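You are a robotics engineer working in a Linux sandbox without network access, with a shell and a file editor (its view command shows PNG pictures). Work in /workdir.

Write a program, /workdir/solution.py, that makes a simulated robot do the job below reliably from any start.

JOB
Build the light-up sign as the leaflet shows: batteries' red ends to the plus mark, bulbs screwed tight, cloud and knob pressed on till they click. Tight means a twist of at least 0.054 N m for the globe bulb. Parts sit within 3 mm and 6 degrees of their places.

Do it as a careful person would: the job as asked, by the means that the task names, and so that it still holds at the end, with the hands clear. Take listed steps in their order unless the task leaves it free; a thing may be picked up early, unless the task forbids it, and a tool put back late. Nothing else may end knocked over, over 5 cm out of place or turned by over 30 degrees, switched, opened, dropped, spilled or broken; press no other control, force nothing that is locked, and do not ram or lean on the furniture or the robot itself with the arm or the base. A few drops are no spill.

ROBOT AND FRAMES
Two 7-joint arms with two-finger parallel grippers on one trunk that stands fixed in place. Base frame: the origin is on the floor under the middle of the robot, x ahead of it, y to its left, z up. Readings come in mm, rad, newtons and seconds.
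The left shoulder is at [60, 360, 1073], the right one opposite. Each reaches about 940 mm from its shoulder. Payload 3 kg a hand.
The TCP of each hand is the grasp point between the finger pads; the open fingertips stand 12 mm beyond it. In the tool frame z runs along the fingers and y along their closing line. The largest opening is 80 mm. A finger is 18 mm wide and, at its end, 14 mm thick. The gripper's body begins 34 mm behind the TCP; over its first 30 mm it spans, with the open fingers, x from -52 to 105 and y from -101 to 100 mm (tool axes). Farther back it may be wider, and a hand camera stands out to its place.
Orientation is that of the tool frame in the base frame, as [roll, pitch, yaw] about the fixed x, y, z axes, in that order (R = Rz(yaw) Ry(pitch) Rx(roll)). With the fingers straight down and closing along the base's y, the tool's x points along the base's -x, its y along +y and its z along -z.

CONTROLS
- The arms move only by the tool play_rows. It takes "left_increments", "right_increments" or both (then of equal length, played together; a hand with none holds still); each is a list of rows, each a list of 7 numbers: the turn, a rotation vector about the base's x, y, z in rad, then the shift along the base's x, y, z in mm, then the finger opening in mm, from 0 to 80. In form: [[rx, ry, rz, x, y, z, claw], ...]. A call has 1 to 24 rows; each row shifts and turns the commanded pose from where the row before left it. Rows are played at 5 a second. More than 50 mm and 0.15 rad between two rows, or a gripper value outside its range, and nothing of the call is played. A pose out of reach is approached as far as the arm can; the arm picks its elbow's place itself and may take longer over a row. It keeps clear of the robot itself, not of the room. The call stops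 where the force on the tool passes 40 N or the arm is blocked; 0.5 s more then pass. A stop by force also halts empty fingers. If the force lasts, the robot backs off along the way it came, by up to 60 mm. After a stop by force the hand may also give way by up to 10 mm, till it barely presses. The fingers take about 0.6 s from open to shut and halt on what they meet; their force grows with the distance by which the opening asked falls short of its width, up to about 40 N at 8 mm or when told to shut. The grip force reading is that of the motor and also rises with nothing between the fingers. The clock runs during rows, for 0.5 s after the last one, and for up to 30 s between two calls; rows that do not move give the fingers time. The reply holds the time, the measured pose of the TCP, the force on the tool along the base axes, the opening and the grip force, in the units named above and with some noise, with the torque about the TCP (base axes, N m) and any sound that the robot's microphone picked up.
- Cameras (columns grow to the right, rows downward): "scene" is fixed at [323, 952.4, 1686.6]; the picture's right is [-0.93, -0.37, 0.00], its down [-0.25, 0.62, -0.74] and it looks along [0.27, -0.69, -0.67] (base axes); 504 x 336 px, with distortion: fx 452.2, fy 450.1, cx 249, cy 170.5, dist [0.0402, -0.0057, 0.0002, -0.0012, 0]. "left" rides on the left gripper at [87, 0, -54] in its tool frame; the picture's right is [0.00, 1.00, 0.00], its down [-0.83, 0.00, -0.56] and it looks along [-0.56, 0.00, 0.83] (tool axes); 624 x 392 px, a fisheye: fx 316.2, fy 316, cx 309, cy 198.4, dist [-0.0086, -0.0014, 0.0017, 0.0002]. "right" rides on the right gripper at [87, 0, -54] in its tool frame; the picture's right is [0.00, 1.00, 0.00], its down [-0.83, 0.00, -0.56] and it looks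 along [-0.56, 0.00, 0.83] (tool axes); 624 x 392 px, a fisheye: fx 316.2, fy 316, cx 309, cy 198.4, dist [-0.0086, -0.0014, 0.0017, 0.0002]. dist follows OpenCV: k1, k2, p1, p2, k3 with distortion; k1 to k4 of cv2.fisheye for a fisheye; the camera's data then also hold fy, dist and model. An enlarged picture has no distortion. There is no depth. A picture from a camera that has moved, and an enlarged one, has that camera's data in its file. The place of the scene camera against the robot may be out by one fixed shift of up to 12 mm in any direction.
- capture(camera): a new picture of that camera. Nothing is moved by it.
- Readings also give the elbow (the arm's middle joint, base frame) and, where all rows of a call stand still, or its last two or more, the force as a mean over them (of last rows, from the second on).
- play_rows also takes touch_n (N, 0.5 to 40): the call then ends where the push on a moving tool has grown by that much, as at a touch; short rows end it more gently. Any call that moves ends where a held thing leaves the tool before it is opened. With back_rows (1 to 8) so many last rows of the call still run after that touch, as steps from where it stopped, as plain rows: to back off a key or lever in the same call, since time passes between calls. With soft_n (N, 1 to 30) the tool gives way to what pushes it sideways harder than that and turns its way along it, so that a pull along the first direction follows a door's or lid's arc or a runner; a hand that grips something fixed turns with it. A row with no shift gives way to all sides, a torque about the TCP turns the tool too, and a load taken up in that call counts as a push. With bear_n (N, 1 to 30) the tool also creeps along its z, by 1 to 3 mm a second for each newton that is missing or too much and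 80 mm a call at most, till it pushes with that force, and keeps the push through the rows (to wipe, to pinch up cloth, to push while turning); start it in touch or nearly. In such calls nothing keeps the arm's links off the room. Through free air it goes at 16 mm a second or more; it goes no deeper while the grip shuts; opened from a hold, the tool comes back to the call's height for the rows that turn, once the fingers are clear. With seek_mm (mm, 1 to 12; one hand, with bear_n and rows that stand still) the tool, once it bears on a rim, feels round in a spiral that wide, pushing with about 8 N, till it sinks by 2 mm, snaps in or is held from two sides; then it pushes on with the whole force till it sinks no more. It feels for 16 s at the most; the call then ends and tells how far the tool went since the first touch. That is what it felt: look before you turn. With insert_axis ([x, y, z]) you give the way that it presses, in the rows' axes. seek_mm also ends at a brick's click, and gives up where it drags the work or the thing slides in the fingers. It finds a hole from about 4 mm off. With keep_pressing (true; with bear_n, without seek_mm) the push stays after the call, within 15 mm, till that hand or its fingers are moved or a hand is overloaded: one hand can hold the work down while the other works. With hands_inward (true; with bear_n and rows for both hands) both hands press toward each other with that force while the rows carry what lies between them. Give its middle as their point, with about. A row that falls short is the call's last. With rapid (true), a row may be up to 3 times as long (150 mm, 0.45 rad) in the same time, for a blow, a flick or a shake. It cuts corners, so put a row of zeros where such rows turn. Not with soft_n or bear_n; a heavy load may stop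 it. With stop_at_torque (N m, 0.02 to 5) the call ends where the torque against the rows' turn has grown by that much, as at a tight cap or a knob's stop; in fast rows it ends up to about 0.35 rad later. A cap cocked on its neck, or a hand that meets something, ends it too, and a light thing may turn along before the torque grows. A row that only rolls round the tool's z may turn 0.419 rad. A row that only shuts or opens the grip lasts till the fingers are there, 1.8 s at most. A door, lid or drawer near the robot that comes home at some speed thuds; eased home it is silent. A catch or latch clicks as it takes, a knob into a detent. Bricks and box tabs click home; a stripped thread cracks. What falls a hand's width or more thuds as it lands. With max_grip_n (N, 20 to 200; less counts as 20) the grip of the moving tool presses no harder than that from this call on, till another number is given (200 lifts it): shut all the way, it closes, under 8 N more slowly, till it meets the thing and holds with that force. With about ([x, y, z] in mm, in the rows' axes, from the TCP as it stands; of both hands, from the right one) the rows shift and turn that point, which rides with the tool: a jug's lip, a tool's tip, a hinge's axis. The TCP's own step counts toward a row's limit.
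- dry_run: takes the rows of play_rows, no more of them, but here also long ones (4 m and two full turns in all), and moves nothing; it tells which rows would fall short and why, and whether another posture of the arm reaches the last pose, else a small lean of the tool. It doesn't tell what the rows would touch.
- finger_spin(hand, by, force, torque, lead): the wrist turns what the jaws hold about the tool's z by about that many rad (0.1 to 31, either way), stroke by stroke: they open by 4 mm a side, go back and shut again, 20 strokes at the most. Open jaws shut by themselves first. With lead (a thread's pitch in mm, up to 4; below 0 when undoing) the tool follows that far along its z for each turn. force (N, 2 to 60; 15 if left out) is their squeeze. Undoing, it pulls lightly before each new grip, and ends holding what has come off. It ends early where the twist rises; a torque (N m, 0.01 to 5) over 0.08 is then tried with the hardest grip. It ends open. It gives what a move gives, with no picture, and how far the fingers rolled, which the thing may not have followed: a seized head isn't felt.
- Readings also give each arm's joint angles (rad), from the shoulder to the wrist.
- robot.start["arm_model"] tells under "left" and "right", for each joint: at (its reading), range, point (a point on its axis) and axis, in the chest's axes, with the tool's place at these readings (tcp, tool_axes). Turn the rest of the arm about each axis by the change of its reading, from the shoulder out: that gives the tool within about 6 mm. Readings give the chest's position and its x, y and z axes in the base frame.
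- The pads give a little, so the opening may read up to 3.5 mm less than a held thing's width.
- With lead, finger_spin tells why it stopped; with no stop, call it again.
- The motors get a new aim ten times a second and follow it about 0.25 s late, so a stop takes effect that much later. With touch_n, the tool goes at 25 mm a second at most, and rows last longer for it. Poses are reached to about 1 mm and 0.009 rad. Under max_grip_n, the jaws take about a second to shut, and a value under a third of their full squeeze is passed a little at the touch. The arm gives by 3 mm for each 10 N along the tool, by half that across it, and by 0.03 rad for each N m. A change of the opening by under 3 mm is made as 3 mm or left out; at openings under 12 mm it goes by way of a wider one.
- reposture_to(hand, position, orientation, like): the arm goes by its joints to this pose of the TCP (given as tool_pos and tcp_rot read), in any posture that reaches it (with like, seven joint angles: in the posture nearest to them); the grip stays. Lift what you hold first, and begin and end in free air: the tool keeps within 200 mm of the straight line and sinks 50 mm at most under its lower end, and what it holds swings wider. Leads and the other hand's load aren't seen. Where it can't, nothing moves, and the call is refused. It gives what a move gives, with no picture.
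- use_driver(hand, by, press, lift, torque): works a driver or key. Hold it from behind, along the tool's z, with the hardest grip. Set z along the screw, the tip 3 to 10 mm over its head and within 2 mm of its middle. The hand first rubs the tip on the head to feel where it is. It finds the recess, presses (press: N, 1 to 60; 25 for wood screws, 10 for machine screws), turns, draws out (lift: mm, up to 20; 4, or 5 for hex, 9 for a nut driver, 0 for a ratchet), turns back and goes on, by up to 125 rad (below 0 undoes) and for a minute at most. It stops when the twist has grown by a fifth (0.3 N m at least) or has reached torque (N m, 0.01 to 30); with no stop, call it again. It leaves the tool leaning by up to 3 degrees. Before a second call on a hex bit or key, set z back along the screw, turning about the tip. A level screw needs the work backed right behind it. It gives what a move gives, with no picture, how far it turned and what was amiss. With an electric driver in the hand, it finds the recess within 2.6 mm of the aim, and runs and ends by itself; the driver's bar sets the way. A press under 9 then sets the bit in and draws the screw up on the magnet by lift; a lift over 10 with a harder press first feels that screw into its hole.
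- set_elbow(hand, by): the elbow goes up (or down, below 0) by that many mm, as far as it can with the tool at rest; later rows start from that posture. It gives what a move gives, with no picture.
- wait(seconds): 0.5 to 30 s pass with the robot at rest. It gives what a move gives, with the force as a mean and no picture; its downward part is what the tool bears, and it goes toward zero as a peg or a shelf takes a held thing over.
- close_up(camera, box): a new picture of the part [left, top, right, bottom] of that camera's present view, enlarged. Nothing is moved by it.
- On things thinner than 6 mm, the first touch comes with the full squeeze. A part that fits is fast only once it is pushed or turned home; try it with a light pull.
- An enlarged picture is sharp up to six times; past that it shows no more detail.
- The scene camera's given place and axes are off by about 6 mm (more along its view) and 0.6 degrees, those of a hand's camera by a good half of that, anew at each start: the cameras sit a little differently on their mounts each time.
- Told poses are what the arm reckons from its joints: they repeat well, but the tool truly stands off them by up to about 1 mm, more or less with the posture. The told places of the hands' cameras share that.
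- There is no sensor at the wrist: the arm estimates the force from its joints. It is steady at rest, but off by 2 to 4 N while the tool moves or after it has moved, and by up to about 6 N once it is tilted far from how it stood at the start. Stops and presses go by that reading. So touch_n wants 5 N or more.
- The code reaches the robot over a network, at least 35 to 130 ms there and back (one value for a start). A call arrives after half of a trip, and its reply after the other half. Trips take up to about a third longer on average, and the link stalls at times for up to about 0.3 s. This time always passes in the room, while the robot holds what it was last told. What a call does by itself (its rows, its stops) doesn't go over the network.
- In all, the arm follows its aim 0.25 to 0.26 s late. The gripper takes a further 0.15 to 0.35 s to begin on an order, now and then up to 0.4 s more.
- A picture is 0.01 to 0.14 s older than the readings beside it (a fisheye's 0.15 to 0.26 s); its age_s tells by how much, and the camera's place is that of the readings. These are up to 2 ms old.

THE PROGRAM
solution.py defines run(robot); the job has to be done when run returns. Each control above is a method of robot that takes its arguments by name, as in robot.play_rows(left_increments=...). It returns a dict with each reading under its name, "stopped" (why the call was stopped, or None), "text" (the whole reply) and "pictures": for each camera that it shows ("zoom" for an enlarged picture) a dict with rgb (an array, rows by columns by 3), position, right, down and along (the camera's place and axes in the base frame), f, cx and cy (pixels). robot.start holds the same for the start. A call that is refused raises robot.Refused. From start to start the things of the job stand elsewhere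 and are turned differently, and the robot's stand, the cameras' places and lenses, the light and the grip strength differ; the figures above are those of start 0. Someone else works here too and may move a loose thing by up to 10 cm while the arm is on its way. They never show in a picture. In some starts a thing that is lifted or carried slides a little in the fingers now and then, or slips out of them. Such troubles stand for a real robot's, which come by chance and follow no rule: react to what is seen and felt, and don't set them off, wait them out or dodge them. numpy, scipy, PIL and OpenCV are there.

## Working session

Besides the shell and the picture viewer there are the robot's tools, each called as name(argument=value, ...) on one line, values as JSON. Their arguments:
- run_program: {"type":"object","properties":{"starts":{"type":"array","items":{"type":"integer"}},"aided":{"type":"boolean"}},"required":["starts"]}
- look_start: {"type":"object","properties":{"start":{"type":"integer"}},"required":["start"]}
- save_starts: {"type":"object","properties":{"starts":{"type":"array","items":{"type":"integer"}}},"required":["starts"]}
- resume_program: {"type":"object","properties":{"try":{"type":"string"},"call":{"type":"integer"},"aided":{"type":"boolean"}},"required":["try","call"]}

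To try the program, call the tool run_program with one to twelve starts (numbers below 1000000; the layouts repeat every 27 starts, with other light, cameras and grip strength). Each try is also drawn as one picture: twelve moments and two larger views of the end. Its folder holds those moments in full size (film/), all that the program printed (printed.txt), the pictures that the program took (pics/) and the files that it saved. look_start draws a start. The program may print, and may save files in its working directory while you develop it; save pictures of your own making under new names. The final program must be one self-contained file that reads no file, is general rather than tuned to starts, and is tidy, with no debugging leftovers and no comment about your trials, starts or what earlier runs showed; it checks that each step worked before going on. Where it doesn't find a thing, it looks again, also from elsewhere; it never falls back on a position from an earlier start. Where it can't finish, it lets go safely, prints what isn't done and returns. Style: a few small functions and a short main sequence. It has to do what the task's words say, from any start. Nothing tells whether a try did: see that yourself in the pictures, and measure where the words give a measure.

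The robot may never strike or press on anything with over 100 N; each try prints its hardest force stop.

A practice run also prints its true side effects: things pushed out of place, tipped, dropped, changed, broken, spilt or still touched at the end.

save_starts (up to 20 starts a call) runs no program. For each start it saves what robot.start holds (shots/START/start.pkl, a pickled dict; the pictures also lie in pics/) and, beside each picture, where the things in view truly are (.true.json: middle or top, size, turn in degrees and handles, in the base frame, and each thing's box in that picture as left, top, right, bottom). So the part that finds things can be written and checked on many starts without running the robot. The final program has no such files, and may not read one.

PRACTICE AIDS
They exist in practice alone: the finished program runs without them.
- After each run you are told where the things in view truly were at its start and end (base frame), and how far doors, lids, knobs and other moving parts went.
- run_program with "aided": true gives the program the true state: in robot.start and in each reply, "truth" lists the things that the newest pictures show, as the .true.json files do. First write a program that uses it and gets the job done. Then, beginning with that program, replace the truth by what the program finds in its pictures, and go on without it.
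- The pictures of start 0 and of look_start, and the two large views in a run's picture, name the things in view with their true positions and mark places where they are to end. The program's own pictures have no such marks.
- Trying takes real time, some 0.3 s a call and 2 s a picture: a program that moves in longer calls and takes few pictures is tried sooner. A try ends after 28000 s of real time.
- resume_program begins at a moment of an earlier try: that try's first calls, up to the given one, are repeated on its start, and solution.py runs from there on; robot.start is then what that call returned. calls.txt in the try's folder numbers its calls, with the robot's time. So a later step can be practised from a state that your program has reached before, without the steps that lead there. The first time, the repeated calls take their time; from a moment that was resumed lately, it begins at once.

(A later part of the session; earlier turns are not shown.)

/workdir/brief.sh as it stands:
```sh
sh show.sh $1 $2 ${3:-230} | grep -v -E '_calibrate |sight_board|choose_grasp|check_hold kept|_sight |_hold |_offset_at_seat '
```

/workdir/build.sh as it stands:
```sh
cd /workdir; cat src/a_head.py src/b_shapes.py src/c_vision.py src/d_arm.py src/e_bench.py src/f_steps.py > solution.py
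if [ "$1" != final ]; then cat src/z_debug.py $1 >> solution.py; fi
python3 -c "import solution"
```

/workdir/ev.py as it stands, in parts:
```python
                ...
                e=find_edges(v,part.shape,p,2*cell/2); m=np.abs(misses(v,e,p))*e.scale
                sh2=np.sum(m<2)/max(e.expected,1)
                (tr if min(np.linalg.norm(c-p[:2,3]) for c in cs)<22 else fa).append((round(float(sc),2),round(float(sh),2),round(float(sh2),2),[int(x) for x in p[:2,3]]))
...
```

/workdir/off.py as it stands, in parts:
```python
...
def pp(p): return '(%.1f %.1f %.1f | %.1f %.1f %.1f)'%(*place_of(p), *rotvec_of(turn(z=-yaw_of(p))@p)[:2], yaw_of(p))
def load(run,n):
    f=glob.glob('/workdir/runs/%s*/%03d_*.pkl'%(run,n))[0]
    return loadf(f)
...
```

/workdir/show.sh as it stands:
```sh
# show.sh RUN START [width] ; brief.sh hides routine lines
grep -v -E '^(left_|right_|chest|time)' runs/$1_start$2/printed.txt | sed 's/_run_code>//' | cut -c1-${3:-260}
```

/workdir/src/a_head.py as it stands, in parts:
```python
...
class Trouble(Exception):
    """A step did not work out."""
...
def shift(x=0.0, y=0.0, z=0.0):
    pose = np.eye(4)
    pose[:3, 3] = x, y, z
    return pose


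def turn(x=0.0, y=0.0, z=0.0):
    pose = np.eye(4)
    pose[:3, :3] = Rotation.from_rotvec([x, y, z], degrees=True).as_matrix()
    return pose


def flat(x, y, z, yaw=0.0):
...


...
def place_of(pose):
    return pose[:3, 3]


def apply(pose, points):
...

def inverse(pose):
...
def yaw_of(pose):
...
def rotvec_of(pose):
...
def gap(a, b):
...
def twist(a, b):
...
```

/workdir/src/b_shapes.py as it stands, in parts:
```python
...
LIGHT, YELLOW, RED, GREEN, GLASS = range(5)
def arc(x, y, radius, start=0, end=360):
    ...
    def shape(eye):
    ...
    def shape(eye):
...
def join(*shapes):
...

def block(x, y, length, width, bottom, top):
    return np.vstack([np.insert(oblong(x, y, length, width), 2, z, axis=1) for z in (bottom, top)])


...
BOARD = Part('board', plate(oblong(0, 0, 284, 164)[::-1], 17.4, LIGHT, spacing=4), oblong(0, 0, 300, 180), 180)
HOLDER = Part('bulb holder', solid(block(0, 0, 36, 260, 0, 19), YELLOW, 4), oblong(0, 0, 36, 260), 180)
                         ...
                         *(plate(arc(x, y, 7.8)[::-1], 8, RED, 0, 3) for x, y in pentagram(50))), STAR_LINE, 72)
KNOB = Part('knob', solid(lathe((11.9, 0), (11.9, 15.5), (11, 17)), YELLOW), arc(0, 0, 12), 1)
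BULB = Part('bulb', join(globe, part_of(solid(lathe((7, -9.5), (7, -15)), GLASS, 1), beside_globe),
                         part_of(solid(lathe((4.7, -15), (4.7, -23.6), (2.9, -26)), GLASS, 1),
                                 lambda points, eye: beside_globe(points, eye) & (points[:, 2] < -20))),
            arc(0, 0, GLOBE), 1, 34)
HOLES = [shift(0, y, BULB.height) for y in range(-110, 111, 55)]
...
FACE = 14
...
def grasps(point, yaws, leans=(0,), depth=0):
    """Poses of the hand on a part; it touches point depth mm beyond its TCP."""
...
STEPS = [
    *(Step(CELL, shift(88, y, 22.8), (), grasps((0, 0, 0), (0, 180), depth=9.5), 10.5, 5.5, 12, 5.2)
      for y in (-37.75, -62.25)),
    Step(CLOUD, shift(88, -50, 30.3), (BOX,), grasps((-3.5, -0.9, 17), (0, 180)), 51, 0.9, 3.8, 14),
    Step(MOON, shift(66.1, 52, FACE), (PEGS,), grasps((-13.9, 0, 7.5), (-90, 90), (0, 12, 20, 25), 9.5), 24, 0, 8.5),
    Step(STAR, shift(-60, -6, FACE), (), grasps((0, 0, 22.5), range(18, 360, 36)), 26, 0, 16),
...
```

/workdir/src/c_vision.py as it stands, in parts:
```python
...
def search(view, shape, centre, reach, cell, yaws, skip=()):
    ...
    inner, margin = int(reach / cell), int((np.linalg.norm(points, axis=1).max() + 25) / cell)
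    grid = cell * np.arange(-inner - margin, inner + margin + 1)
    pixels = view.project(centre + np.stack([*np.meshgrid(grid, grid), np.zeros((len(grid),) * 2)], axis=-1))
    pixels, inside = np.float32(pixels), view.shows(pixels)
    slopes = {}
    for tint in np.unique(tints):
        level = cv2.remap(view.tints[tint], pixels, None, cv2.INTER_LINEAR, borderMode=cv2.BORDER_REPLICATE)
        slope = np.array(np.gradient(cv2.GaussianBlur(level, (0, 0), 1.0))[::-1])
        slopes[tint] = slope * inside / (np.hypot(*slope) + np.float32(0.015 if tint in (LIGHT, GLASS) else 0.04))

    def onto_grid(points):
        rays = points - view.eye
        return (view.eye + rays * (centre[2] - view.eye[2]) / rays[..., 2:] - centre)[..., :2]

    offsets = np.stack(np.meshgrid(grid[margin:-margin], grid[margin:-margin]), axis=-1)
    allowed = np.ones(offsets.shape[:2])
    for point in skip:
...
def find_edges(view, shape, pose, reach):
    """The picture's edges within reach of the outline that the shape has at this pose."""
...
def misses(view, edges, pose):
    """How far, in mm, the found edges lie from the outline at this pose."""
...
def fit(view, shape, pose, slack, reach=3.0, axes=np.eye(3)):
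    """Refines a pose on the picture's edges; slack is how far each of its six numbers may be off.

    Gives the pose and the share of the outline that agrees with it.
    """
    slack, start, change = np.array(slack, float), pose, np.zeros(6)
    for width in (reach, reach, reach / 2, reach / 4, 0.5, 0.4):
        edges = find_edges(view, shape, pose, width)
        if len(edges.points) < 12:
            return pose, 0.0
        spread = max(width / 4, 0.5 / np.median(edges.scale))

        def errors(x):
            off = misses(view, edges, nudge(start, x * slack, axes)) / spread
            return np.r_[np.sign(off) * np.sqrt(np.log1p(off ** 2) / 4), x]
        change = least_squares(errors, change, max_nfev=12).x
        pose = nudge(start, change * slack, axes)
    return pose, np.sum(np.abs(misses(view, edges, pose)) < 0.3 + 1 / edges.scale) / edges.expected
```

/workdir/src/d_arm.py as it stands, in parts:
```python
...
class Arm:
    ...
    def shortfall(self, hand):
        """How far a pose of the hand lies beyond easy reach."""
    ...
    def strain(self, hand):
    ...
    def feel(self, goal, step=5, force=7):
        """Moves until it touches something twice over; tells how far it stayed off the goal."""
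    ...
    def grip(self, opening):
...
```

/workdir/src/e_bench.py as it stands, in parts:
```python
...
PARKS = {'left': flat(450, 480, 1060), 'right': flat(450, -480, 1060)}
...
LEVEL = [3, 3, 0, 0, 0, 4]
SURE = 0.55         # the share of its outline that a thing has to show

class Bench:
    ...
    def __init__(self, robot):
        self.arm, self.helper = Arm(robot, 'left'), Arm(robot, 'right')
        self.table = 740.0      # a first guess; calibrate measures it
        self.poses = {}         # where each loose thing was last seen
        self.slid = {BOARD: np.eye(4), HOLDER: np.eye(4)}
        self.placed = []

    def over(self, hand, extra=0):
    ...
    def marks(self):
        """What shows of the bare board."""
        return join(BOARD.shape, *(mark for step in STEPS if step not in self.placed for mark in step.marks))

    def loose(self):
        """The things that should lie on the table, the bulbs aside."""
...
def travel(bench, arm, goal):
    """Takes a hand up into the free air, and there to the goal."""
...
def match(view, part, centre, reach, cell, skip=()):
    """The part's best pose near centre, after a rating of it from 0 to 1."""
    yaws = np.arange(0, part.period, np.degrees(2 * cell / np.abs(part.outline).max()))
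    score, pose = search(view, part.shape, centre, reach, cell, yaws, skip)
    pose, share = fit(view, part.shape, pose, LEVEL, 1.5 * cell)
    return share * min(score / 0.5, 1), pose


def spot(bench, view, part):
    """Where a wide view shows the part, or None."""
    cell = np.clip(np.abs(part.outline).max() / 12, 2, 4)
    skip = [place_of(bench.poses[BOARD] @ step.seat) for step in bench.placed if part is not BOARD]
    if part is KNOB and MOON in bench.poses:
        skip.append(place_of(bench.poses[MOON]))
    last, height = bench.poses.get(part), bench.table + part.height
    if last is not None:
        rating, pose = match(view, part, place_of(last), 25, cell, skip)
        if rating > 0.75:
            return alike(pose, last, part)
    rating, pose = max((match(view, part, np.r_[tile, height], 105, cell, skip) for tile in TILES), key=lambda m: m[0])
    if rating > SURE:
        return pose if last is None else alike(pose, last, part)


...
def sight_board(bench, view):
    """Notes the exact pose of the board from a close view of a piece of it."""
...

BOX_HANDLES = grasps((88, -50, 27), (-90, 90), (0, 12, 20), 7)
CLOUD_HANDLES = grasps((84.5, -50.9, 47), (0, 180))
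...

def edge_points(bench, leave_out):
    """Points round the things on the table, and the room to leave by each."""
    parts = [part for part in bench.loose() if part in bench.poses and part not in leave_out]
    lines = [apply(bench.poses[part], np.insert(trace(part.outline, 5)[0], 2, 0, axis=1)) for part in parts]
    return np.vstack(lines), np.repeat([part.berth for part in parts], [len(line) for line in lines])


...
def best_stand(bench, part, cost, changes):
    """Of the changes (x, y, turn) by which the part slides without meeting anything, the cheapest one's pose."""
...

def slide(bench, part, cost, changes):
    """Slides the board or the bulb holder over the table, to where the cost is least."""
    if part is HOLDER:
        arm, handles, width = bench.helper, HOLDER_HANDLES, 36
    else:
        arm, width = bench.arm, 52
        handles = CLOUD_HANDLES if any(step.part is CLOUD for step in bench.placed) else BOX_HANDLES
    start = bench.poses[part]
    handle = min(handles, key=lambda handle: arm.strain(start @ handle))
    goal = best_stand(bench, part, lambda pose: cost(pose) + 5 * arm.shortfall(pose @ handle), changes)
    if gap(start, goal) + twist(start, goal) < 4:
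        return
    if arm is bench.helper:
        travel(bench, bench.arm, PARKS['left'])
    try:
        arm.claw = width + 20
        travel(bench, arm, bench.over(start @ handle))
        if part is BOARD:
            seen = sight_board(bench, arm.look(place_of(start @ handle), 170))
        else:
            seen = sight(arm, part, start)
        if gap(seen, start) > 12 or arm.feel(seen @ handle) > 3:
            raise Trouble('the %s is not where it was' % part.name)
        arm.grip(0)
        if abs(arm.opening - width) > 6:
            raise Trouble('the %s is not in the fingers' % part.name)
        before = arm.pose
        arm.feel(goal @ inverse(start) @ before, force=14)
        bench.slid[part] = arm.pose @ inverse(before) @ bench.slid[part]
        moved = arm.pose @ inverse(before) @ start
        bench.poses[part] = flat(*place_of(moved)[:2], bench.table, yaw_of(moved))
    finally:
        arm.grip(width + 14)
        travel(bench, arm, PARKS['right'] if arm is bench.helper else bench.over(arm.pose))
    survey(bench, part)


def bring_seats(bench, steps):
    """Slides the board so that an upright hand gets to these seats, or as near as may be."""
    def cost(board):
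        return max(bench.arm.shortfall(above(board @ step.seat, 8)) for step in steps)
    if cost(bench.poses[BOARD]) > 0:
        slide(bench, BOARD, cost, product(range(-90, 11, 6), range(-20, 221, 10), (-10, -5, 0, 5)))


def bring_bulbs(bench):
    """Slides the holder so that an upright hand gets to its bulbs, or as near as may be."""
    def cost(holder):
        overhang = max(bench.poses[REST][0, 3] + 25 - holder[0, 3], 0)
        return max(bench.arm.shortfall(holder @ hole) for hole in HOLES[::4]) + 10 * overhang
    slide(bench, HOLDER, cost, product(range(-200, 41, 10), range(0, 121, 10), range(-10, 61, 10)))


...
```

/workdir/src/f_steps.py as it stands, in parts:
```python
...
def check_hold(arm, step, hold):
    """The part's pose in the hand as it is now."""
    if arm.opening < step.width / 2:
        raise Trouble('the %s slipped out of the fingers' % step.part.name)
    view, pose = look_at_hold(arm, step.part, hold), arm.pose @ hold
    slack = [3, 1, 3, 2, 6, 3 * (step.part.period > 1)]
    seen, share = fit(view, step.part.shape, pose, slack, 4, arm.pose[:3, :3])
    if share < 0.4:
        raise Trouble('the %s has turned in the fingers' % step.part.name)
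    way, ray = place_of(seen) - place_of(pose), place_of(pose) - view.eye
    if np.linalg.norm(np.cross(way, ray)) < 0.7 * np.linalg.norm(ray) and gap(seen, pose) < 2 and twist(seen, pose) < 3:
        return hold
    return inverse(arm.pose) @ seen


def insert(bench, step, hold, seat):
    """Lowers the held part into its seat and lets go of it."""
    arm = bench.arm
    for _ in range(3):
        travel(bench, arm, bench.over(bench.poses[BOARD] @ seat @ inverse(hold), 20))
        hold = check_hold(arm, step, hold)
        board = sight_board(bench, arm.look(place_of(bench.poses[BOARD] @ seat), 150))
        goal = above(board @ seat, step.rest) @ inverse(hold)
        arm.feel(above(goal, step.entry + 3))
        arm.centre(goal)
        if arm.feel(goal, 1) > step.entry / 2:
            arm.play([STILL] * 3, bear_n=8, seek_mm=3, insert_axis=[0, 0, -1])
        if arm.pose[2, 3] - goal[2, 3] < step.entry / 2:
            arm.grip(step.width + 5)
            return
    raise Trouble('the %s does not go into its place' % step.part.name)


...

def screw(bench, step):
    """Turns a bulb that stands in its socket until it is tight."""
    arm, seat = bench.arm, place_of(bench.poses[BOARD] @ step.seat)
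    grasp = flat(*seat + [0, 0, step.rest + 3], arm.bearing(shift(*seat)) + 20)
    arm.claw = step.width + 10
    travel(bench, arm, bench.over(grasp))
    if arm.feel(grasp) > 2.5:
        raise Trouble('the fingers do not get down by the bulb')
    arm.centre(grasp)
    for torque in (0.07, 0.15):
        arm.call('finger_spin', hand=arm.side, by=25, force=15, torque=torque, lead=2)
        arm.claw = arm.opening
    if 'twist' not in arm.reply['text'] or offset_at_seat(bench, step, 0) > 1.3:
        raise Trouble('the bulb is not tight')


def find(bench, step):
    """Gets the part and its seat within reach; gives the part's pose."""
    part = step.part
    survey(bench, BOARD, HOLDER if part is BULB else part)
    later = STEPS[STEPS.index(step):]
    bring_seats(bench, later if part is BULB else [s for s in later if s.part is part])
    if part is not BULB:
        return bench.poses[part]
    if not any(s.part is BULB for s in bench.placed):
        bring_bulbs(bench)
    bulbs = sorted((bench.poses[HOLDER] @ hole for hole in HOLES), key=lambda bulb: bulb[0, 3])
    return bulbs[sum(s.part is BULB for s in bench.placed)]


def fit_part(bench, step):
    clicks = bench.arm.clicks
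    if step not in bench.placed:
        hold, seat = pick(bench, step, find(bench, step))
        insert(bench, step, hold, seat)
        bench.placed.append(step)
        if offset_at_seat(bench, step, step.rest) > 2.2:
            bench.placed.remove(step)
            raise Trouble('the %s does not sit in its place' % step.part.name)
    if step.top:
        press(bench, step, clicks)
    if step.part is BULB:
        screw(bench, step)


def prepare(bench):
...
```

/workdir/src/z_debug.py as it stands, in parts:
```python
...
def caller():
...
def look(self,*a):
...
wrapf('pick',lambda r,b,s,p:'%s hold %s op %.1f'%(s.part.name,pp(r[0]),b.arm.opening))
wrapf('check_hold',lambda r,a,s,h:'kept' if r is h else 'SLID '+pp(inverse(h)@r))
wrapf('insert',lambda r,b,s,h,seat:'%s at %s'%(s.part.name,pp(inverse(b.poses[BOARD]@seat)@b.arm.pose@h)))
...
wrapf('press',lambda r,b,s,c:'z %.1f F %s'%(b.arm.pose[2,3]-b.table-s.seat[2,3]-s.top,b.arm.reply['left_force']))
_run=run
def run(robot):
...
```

```bash
cd /workdir
python3 - <<'EOF'
def sub(p,a,b,n=1):
    s=open(p).read(); assert s.count(a)>=1,(p,a); open(p,'w').write(s.replace(a,b) if n==0 else s.replace(a,b,n))
c='src/c_vision.py'; e='src/e_bench.py'; f='src/f_steps.py'; b='src/b_shapes.py'
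sub(c,"np.float32(0.015 if tint in (LIGHT, GLASS) else 0.04)","np.float32(0.035)")
sub(c,"""    return pose, np.sum(np.abs(misses(view, edges, pose)) < 0.3 + 1 / edges.scale) / edges.expected""",
"""    edges = find_edges(view, shape, pose, 0.8)
    return pose, np.sum(np.abs(misses(view, edges, pose)) < 0.3 + 1.6 / edges.scale) / max(edges.expected, 1)""")
sub(b,'''def block(x, y''','''def moved(shape, pose):
    def there(eye):
        points, along, tints = shape(apply(inverse(pose), eye))
        return apply(pose, points), along @ pose[:3, :3].T, tints
    return there


def block(x, y''')
sub(b,"YELLOW), arc(0, 0, 12), 1)","YELLOW), arc(0, 0, 12), 1, berth=22)")
sub(e,"return share * min(score / 0.5, 1), pose","return share * score, pose")
sub(e,"SURE = 0.55         # the share of its outline that a thing has to show","SURE = 0.38         # the rating from which a match counts")
sub(e,"if rating > 0.75:","if rating > 1.2 * SURE:")
sub(e,'''        """What shows of the bare board."""
        return join(BOARD.shape, *(mark for step in STEPS if step not in self.placed for mark in step.marks))''',
'''        """What shows of the board, with the bulbs that are fast in it."""
        return join(BOARD.shape, *(mark for step in STEPS if step not in self.placed for mark in step.marks),
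                    *(moved(globe, step.seat) for step in self.done if step.part is BULB))''')
sub(e,"        self.placed = []\n","        self.holes = list(HOLES)\n        self.placed, self.done = [], []\n")
s=open(e).read()
i=s.index("BOX_HANDLES ="); j=s.index("def edge_points")
s=s[:i]+'''HANDLES = {BOARD: (grasps((20, -86, FACE + 13.2), (0, 180)), 8), HOLDER: (grasps((0, 0, 19), (-90, 90)), 36)}


'''+s[j:]
i=s.index("def slide(bench"); j=s.index("def bring_seats")
s=s[:i]+'''def slide(bench, part, cost, changes):
    """Slides the board by its rim, or the bulb holder, over the table to where the cost is least."""
    arm, (handles, width) = bench.helper if part is HOLDER else bench.arm, HANDLES[part]
    survey(bench, *bench.loose())
    start = bench.poses[part]
    handle = min(handles, key=lambda handle: arm.strain(start @ handle))
    goal = best_stand(bench, part, lambda pose: cost(pose) + 5 * arm.shortfall(pose @ handle), changes)
    if gap(start, goal) + twist(start, goal) < 4:
        return
    if part is HOLDER:
        travel(bench, bench.arm, PARKS['left'])
    try:
        arm.claw = 1.2 * width + 10
        travel(bench, arm, bench.over(start @ handle))
        seen = sight_board(bench, arm.look(place_of(start @ handle), 200)) if part is BOARD else start
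        if gap(seen, start) > 12 or arm.feel(seen @ handle) > 2:
            raise Trouble('the %s is not where it was' % part.name)
        arm.grip(0)
        if abs(arm.opening - width + 1) > 3.5:
            raise Trouble('the %s is not in the fingers' % part.name)
        before = arm.pose
        arm.feel(goal @ inverse(start) @ before, force=14)
        bench.slid[part] = arm.pose @ inverse(before) @ bench.slid[part]
        slid = arm.pose @ inverse(before) @ start
        bench.poses[part] = flat(*place_of(slid)[:2], bench.table, yaw_of(slid))
    finally:
        arm.grip(1.2 * width + 10)
        travel(bench, arm, PARKS['right'] if part is HOLDER else bench.over(arm.pose))
    survey(bench, part)


'''+s[j:]
s=s.replace('''        return max(bench.arm.shortfall(holder @ hole) for hole in HOLES[::4]) + 10 * overhang
    slide(bench, HOLDER, cost, product(range(-200, 41, 10), range(0, 121, 10), range(-10, 61, 10)))''',
'''        return max(bench.arm.shortfall(holder @ hole) for hole in bench.holes) + 10 * overhang
    if min(bench.arm.shortfall(bench.poses[HOLDER] @ hole) for hole in bench.holes) > 0:
        slide(bench, HOLDER, cost, product(range(-200, 41, 10), range(0, 121, 10), range(-10, 61, 10)))''')
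open(e,'w').write(s)
sub(f,'''    way, ray = place_of(seen) - place_of(pose), place_of(pose) - view.eye
    if np.linalg.norm(np.cross(way, ray)) < 0.7 * np.linalg.norm(ray) and gap(seen, pose) < 2 and twist(seen, pose) < 3:
        return hold
    return inverse(arm.pose) @ seen''','''    # One picture tells the distance only roughly: within that doubt, a part has slid straight down.
    seen, ray = inverse(arm.pose) @ seen, place_of(hold) - place_of(arm.camera)
    return shift(*ray / ray[0] * np.clip(hold[0, 3] - seen[0, 3], -2, 2)) @ seen''')
sub(f,'''    if not any(s.part is BULB for s in bench.placed):
        bring_bulbs(bench)
    bulbs = sorted((bench.poses[HOLDER] @ hole for hole in HOLES), key=lambda bulb: bulb[0, 3])
    return bulbs[sum(s.part is BULB for s in bench.placed)]''','''    bring_bulbs(bench)
    bench.holes.sort(key=lambda hole: (bench.poses[HOLDER] @ hole)[0, 3])
    return bench.poses[HOLDER] @ bench.holes[0]''')
sub(f,'''        insert(bench, step, hold, seat)
''','''        if step.part is BULB:
            bench.holes.pop(0)
        insert(bench, step, hold, seat)
''')
sub(f,'''        screw(bench, step)

''','''        screw(bench, step)
    bench.done.append(step)

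''')
sub(f,"for torque in (0.07, 0.15)","for torque in (0.07, 0.13)")
d='src/z_debug.py'
sub(d,"lambda r,a,s,h:'kept' if r is h else 'SLID '+pp(inverse(h)@r)","lambda r,a,s,h:('kept ' if gap(r,h)<1.5 and twist(r,h)<3 else 'SLID ')+pp(shift(*place_of(r)-place_of(h))@turn(*rotvec_of(r@inverse(h))))")
sub(d,"_run=run","""_match=match
def match(view,part,centre,reach,*a):
    r=_match(view,part,centre,reach,*a)
    if 'spot' not in caller(): print('   rating %s %.2f'%(part.name,r[0]))
    else: RATE[part]=max(RATE.get(part,0),r[0])
    return r
RATE={}
_survey=survey
def survey(b,*a):
    RATE.clear(); _survey(b,*a); print('   ratings',' '.join('%s %.2f'%(k.name.split()[-1],v) for k,v in RATE.items()))
_run=run""")
EOF
sed -i "s/_hold |_offset_at_seat '/_hold |_offset_at_seat |   rating'/" brief.sh; sh build.sh && sed -i 's/sh2=np.sum(m<2)\/max(e.expected,1)/sh2=sh*sc/' ev.py && python3 ev.py | sort -s -k2,3 | awk 'NR%2==0' | cut -c1-150
```

```text
013_start0 battery rest (0.56, 0.92, 0.52, [619, 48])  |  [(0.47, 0.61, 0.28, [622, -137]), (0.44, 0.35, 0.16, [732, 379])]
013_start12 battery rest (0.57, 0.91, 0.51, [592, 114])  |  [(0.46, 0.62, 0.29, [649, -113]), (0.46, 0.4, 0.19, [763, 400])]
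013_start5 battery rest (0.58, 0.94, 0.54, [598, 112])  |  [(0.47, 0.39, 0.18, [804, 375]), (0.47, 0.39, 0.18, [804, 373])]
012_start2 bulb holder  (0.6, 0.85, 0.51, [690, -138])  |  [(0.48, 0.62, 0.3, [716, -138]), (0.24, 0.15, 0.03, [676, 378])]
013_start11 bulb holder  (0.55, 0.8, 0.44, [787, -146])  |  [(0.41, 0.6, 0.25, [725, -145]), (0.27, 0.2, 0.05, [713, 359])]
013_start3 bulb holder  (0.6, 0.88, 0.52, [744, -145])  |  [(0.29, 0.24, 0.07, [725, 314]), (0.28, 0.24, 0.07, [725, 314])]
013_start9 bulb holder  (0.56, 0.79, 0.44, [697, -159])  |  [(0.27, 0.15, 0.04, [701, 306]), (0.25, 0.29, 0.07, [914, -7])]
013_start0 cloud cover  (0.79, 0.99, 0.78, [615, 157])  |  [(0.57, 0.59, 0.33, [762, -185]), (0.52, 0.5, 0.26, [640, -167])]
013_start12 cloud cover  (0.79, 0.99, 0.78, [632, 227])  |  [(0.53, 0.61, 0.32, [889, -149]), (0.47, 0.63, 0.3, [912, 14])]
013_start5 cloud cover  (0.8, 0.99, 0.79, [610, 222])  |  [(0.59, 0.73, 0.43, [910, -151]), (0.52, 0.49, 0.25, [553, 83])]
012_start2 crescent moo (0.81, 1.0, 0.81, [635, 373])  |  [(0.41, 0.48, 0.2, [787, 402]), (0.41, 0.42, 0.17, [831, 336])]
013_start11 crescent moo (0.82, 1.0, 0.82, [607, 360])  |  [(0.43, 0.53, 0.23, [811, 349]), (0.42, 0.59, 0.25, [679, -146])]
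013_start3 crescent moo (0.81, 1.0, 0.81, [627, 351])  |  [(0.43, 0.38, 0.16, [744, 362]), (0.39, 0.47, 0.18, [637, -154])]
013_start9 crescent moo (0.78, 0.99, 0.77, [613, 264])  |  [(0.43, 0.46, 0.19, [831, 321]), (0.37, 0.47, 0.17, [807, 1])]
013_start0 dimmer knob  (0.77, 0.65, 0.5, [627, -31])  |  [(0.58, 0.56, 0.33, [588, 302]), (0.45, 0.5, 0.22, [752, 390])]
013_start12 dimmer knob  (0.76, 0.91, 0.7, [580, 9])  |  [(0.6, 0.62, 0.38, [640, 317]), (0.45, 0.62, 0.28, [829, 397])]
013_start5 dimmer knob  (0.72, 1.0, 0.72, [588, 39])  |  [(0.59, 0.53, 0.31, [627, 366]), (0.49, 0.7, 0.35, [858, 338])]
012_start2 large star   (0.69, 0.97, 0.67, [788, 354])  |  [(0.2, 0.21, 0.04, [771, 407]), (0.15, 0.26, 0.04, [763, -151])]
013_start11 large star   (0.71, 0.97, 0.69, [785, 343])  |  [(0.21, 0.22, 0.05, [758, 390]), (0.13, 0.24, 0.03, [757, -157])]
013_start3 large star   (0.68, 0.98, 0.67, [760, 325])  |  [(0.18, 0.16, 0.03, [713, 309]), (0.15, 0.25, 0.04, [759, -156])]
013_start9 large star   (0.66, 0.97, 0.64, [804, 318])  |  [(0.14, 0.22, 0.03, [651, -171]), (0.13, 0.24, 0.03, [768, -170])]
013_start0 sign board   (0.86, 1.0, 0.86, [823, 66])  |  [(0.44, 0.56, 0.25, [831, -20]), (0.32, 0.39, 0.13, [655, 6])]
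013_start12 sign board   (0.87, 1.0, 0.87, [805, 78])  |  [(0.4, 0.58, 0.23, [799, -9]), (0.36, 0.51, 0.18, [813, 188])]
013_start5 sign board   (0.89, 1.0, 0.89, [783, 76])  |  [(0.43, 0.54, 0.23, [774, 170]), (0.43, 0.47, 0.2, [715, 130])]
012_start2 small batter (0.7, 0.98, 0.69, [577, 74])  |  [(0.42, 0.64, 0.27, [741, 322]), (0.38, 0.41, 0.15, [782, 403])]
013_start11 small batter (0.71, 0.95, 0.68, [599, 42])  |  [(0.43, 0.66, 0.29, [745, 302]), (0.37, 0.92, 0.34, [820, -48])]
013_start3 small batter (0.7, 1.0, 0.7, [576, 103])  |  [(0.44, 0.61, 0.27, [708, 335]), (0.43, 0.58, 0.25, [727, 279])]
013_start9 small batter (0.69, 0.97, 0.66, [602, 82])  |  [(0.42, 0.53, 0.22, [817, 331]), (0.33, 0.78, 0.26, [789, -49])]
```

run_program(starts=[1,4,6,7,8,10,13,27,30,39,32,36])

```text
start 1: the program ran to its end; ended at 1087 s after 488 calls; force stops 0; side effects: none; picture: runs/014_start1/film.png
truly, at the start (base frame, mm): sign board middle [771.0, 62.0, 757.0], turned -92.0 degrees; large star middle [772.0, 323.0, 751.0], turned -82.0 degrees; crescent moon middle [621.0, 367.0, 745.0], turned -127.0 degrees; globe bulb middle [623.0, -140.0, 767.0], turned -88.0 degrees; globe bulb middle [678.0, -138.0, 767.0], turned -88.0 degrees; globe bulb middle [733.0, -136.0, 767.0], turned -88.0 degrees; globe bulb middle [788.0, -134.0, 767.0], turned -88.0 degrees; globe bulb middle [843.0, -132.0, 767.0], turned -88.0 degrees; small battery middle [583.0, 34.0, 751.0], turned -85.0 degrees; small battery middle [625.0, 37.0, 751.0], turned -85.0 degrees; cloud cover middle [609.0, 165.0, 747.0], turned -107.0 degrees; dimmer knob middle [579.0, -27.0, 748.0], turned -112.0 degrees; battery rest middle [604.0, 36.0, 744.0], turned -85.0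 degrees; bulb holder middle [733.0, -136.0, 749.0], turned -88.0 degrees
truly, at the end (base frame, mm): sign board middle [772.0, 62.0, 757.0], turned -92.0 degrees; large star middle [775.0, 122.0, 765.0], turned -92.0 degrees; crescent moon middle [822.0, 1.0, 759.0], turned -91.0 degrees; globe bulb middle [817.0, 121.0, 778.0], turned 120.0 degrees; globe bulb middle [784.0, 169.0, 778.0], turned 149.0 degrees; globe bulb middle [782.0, 74.0, 778.0], turned 148.0 degrees; globe bulb middle [728.0, 153.0, 778.0], turned 149.0 degrees; globe bulb middle [726.0, 94.0, 778.0], turned 122.0 degrees; cloud cover middle [720.0, -24.0, 777.0], turned -91.0 degrees; dimmer knob middle [821.0, -52.0, 766.0], turned -82.0 degrees
.1 0.0 | 0.0 0.0 -0.0)
973.4 offset_at_seat 0.11 [0.2s]
977.8 survey board(745 188 -93) holder(633 -87 112) rest(603 36 95) knob(579 -28 -0) [0.4s]
   ratings board 0.79 holder 0.49 rest 0.60 knob 0.80
977.8 choose_grasp knob (578.9 -27.9 758.2 | 0.0 0.0 -90.1) roll -8 short 0 seat (791.4 73.0 775.5 | 0.0 0.0 -62.7) short 0 [0.0s]
   084_sight sight>match>match 0.96 (579.6 -26.7 740.2 | 0.0 0.0 -1.4) d (-0.0 -0.5 0.0 | 0.0 0.0 -1.4)
   rating knob 0.82
   085_hold _run_code>fit_part>pick 0.77 (579.0 -26.8 740.2 | 0.0 0.0 -0.4) d (0.2 -0.6 0.0 | 0.0 0.0 -0.0)
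987.6 pick knob hold (0.4 -0.2 -18.1 | -0.1 -0.1 90.0) op 22.8 [0.3s]
   086_hold fit_part>insert>check_hold 0.83 (792.5 72.6 846.4 | 0.9 -0.1 27.5) d (0.3 0.5 -0.6 | -0.1 0.9 0.0)
992.2 check_hold kept (0.0 0.5 -0.4 | -0.1 0.9 -0.0) [0.1s]
   087_insert fit_part>insert>sight_board 0.99 (746.4 188.9 740.2 | 0.0 0.0 -92.8) d (-0.5 0.4 0.0 | 0.0 0.0 -0.0)
1002.3 insert knob at (-0.5 -0.2 1.8 | -0.9 -0.0 0.0) [0.3s]
   088_offset_at_seat fit_part>offset_at_seat>sight_board 1.00 (746.7 188.6 740.2 | 0.0 0.0 -92.8) d (-0.3 -1.2 0.0 | 0.0 0.0 0.3)
   088_offset_at_seat _run_code>fit_part>offset_at_seat 0.99 (792.7 73.3 758.7 | 0.0 0.0 -92.8) d (-0.3 -0.2 0.0 | 0.0 0.0 0.0)
1005.3 offset_at_seat 0.35 [0.2s]
   1014.7 _run_code>fit_part>press (793.8 72.9 786.8 | 0.3 -0.0 -93.0) F[-0.9  1.6 18.1] op 0.0: heard: snap
1014.7 press z 12.3 F [-0.9, 1.6, 18.1] [0.0s]
1019.7 survey board(745 189 -93) holder(633 -87 112) rest(604 36 95) [0.3s]
   ratings board 0.80 holder 0.49 rest 0.60
1021.6 survey board(745 188 -93) holder(633 -87 112) rest(604 36 95) [0.3s]
   ratings board 0.80 holder 0.49 rest 0.60
1021.6 best_stand bulb holder (633.3 -87.3 740.2 | 0.0 0.0 112.1) -> (732.1 -137.9 740.2 | 0.0 0.0 92.1) cost 1.0 [0.0s]
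1053.9 survey board(744 188 -93) holder(732 -138 92) rest(603 35 95) [0.4s]
   ratings board 0.79 holder 0.65 rest 0.59
1055.8 survey board(745 188 -93) holder(733 -138 92) rest(603 36 95) [0.4s]
   ratings board 0.79 holder 0.65 rest 0.60
1057.7 survey board(745 188 -93) holder(733 -138 92) rest(604 36 95) [0.4s]
   ratings board 0.80 holder 0.65 rest 0.60
1057.7 best_stand board (745.3 188.4 740.2 | 0.0 0.0 -92.7) -> (769.1 61.3 740.2 | 0.0 0.0 -91.8) cost 1.0 [0.0s]
   094_slide slide_back>slide>sight_board 0.86 (746.1 188.7 740.2 | 0.0 0.0 -92.7) d (-1.8 -0.7 0.0 | 0.0 0.0 0.3)
1083.5 survey board(771 61 -92) holder(733 -138 92) rest(603 36 95) [0.3s]
   ratings board 0.77 holder 0.64 rest 0.60

start 4: the program ran to its end; ended at 360 s after 246 calls; force stops 0; side effects: none; picture: runs/014_start4/film.png
truly, at the start (base frame, mm): sign board middle [779.0, 81.0, 757.0], turned -85.0 degrees; large star middle [759.0, 385.0, 751.0], turned -93.0 degrees; crescent moon middle [603.0, 356.0, 745.0], turned -135.0 degrees; globe bulb middle [674.0, -118.0, 767.0], turned -88.0 degrees; globe bulb middle [729.0, -116.0, 767.0], turned -88.0 degrees; globe bulb middle [784.0, -115.0, 767.0], turned -88.0 degrees; globe bulb middle [839.0, -113.0, 767.0], turned -88.0 degrees; globe bulb middle [894.0, -112.0, 767.0], turned -88.0 degrees; small battery middle [592.0, 54.0, 751.0], turned -78.0 degrees; small battery middle [633.0, 63.0, 751.0], turned -78.0 degrees; cloud cover middle [593.0, 189.0, 747.0], turned -86.0 degrees; dimmer knob middle [641.0, -18.0, 748.0], turned -109.0 degrees; battery rest middle [613.0, 58.0, 744.0], turned -78.0 degrees; bulb holder middle [784.0, -115.0, 749.0], turned -88.0 degrees
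truly, at the end (base frame, mm): sign board middle [779.0, 81.0, 757.0], turned -85.0 degrees; large star middle [775.0, 142.0, 765.0], turned -85.0 degrees; crescent moon middle [835.0, 26.0, 759.0], turned -86.0 degrees; globe bulb middle [674.0, -118.0, 767.0], turned -88.0 degrees; globe bulb middle [729.0, -116.0, 767.0], turned -88.0 degrees; globe bulb middle [784.0, -115.0, 767.0], turned -88.0 degrees; globe bulb middle [839.0, -113.0, 767.0], turned -88.0 degrees; globe bulb middle [894.0, -112.0, 767.0], turned -88.0 degrees; cloud cover middle [737.0, -10.0, 777.0], turned -85.0 degrees; dimmer knob middle [641.0, -18.0, 748.0], turned -109.0 degrees
lide>sight_board 0.92 (750.0 150.4 739.6 | 0.0 0.0 -85.4) d (-0.3 0.5 0.0 | 0.0 0.0 0.3)
297.9 survey board(738 196 -86) holder(784 -117 91) rest(610 57 102) knob(639 -17 2) [0.4s]
   ratings board 0.86 holder 0.51 rest 0.61 knob 0.53
297.9 choose_grasp bulb (673.7 -119.2 777.6 | 0.0 0.0 -88.8) roll -6 short 0 seat (777.6 258.9 788.8 | 0.0 0.0 -56.3) short 0 [0.1s]
   044_sight sight>match>match 0.76 (674.0 -117.9 773.6 | 0.0 0.0 -0.1) d (-2.5 0.3 0.0 | 0.0 0.0 -0.1)
   rating bulb 0.36
trouble: the bulb is not where it was
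306.1 survey board(737 196 -86) holder(784 -117 91) rest(610 57 102) knob(638 -18 2) [0.4s]
   ratings board 0.86 holder 0.47 rest 0.61 knob 0.54
306.1 choose_grasp bulb (673.7 -119.1 777.6 | 0.0 0.0 -88.9) roll -6 short 0 seat (777.4 258.8 788.8 | 0.0 0.0 -56.3) short 0 [0.1s]
   046_sight sight>match>match 0.83 (674.0 -118.0 773.6 | 0.0 0.0 0.2) d (-2.3 0.3 0.0 | 0.0 0.0 0.2)
   rating bulb 0.38
trouble: the bulb is not where it was
314.4 survey board(737 196 -86) holder(784 -117 91) rest(610 57 102) knob(641 -21 2) [0.5s]
   ratings board 0.86 holder 0.47 rest 0.61 knob 0.58
314.4 choose_grasp bulb (673.6 -119.4 777.6 | 0.0 0.0 -88.9) roll -6 short 0 seat (777.4 258.6 788.8 | 0.0 0.0 -56.2) short 0 [0.1s]
   048_sight sight>match>match 0.82 (674.1 -118.1 773.6 | 0.0 0.0 0.3) d (-2.5 -0.7 0.0 | 0.0 0.0 0.3)
   rating bulb 0.37
trouble: the bulb is not where it was
not done: bulb
323.1 survey board(738 196 -86) holder(784 -117 91) rest(610 57 102) knob(642 -20 2) [0.5s]
   ratings board 0.86 holder 0.47 rest 0.61 knob 0.58
325.2 survey board(738 196 -86) holder(784 -117 91) rest(610 57 102) knob(639 -17 2) [0.5s]
   ratings board 0.87 holder 0.50 rest 0.60 knob 0.52
325.2 best_stand bulb holder (784.2 -117.0 739.6 | 0.0 0.0 91.2) -> (784.2 -117.0 739.6 | 0.0 0.0 91.2) cost 0.6 [0.0s]
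327.4 survey board(738 196 -86) holder(783 -117 91) rest(610 57 102) knob(642 -20 2) [2.0s]
   ratings board 0.86 holder 0.46 rest 0.61 knob 0.57
331.0 survey board(738 196 -86) holder(784 -117 91) rest(610 57 102) knob(641 -21 2) [0.4s]
   ratings board 0.86 holder 0.52 rest 0.62 knob 0.57
331.0 best_stand board (737.5 196.0 739.6 | 0.0 0.0 -86.2) -> (779.6 78.1 739.6 | 0.0 0.0 -85.7) cost 0.4 [0.0s]
   053_slide slide_back>slide>sight_board 0.92 (738.1 196.8 739.6 | 0.0 0.0 -86.3) d (0.7 0.5 0.0 | 0.0 0.0 -0.0)
355.7 survey board(778 80 -85) holder(784 -117 91) rest(610 57 102) knob(642 -20 2) [0.4s]
   ratings board 0.82 holder 0.47 rest 0.60 knob 0.57

start 6: the program ran to its end; ended at 354 s after 235 calls; force stops 0; side effects: none; picture: runs/014_start6/film.png
truly, at the start (base frame, mm): sign board middle [786.0, 71.0, 757.0], turned -89.0 degrees; large star middle [761.0, 368.0, 751.0], turned -106.0 degrees; crescent moon middle [599.0, 329.0, 745.0], turned -107.0 degrees; globe bulb middle [582.0, -146.0, 767.0], turned -90.0 degrees; globe bulb middle [637.0, -146.0, 767.0], turned -90.0 degrees; globe bulb middle [692.0, -146.0, 767.0], turned -90.0 degrees; globe bulb middle [747.0, -146.0, 767.0], turned -90.0 degrees; globe bulb middle [802.0, -147.0, 767.0], turned -90.0 degrees; small battery middle [598.0, 108.0, 751.0], turned -122.0 degrees; small battery middle [633.0, 85.0, 751.0], turned -122.0 degrees; cloud cover middle [585.0, 216.0, 747.0], turned -90.0 degrees; dimmer knob middle [576.0, -11.0, 748.0], turned -101.0 degrees; bulb holder middle [692.0, -146.0, 749.0], turned -90.0 degrees; battery rest middle [616.0, 97.0, 744.0], turned -122.0 degrees; leaflet middle [1036.0, 130.0, 873.0], turned -98.0 degrees
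truly, at the end (base frame, mm): sign board middle [786.0, 70.0, 757.0], turned -89.0 degrees; large star middle [787.0, 130.0, 765.0], turned -88.0 degrees; crescent moon middle [839.0, 11.0, 759.0], turned -89.0 degrees; globe bulb middle [582.0, -146.0, 767.0], turned -90.0 degrees; globe bulb middle [637.0, -146.0, 767.0], turned -90.0 degrees; globe bulb middle [692.0, -146.0, 767.0], turned -90.0 degrees; globe bulb middle [747.0, -146.0, 767.0], turned -90.0 degrees; globe bulb middle [802.0, -147.0, 767.0], turned -90.0 degrees; cloud cover middle [738.0, -18.0, 777.0], turned -89.0 degrees; dimmer knob middle [576.0, -11.0, 748.0], turned -101.0 degrees
>slide>sight_board 0.90 (755.7 128.8 741.4 | 0.0 0.0 -95.0) d (0.2 -0.2 0.0 | 0.0 0.0 0.1)
293.1 survey board(755 215 -91) holder(691 -148 89) rest(613 96 57) knob(576 -14 -0) [0.3s]
   ratings board 0.88 holder 0.52 rest 0.63 knob 0.79
293.1 choose_grasp bulb (581.2 -147.2 779.4 | 0.0 0.0 -90.7) roll -1 short 0 seat (800.8 273.6 790.6 | 0.0 0.0 -61.4) short 0 [0.1s]
   044_sight sight>match>match 0.78 (582.0 -146.1 775.4 | 0.0 0.0 -3.5) d (-2.3 -0.4 0.0 | 0.0 0.0 -3.5)
   rating bulb 0.32
trouble: the bulb is not where it was
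301.2 survey board(756 214 -91) holder(691 -149 89) rest(614 96 57) knob(576 -14 0) [0.5s]
   ratings board 0.89 holder 0.51 rest 0.63 knob 0.80
301.2 choose_grasp bulb (581.4 -147.5 779.4 | 0.0 0.0 -90.7) roll -1 short 0 seat (800.9 273.3 790.6 | 0.0 0.0 -61.3) short 0 [0.1s]
   046_sight sight>match>match 0.86 (581.9 -145.9 775.4 | 0.0 0.0 3.7) d (-2.8 -0.7 0.0 | 0.0 0.0 3.7)
   rating bulb 0.37
trouble: the bulb is not where it was
309.6 survey board(756 214 -91) holder(691 -149 89) rest(614 96 57) knob(576 -14 -0) [0.4s]
   ratings board 0.88 holder 0.52 rest 0.63 knob 0.79
309.6 choose_grasp bulb (581.4 -147.6 779.4 | 0.0 0.0 -90.7) roll -2 short 0 seat (800.9 273.2 790.6 | 0.0 0.0 -61.3) short 0 [0.1s]
   048_sight sight>match>match 0.78 (581.8 -146.2 775.4 | 0.0 0.0 -3.3) d (-2.5 0.4 0.0 | 0.0 0.0 -3.3)
   rating bulb 0.33
trouble: the bulb is not where it was
not done: bulb
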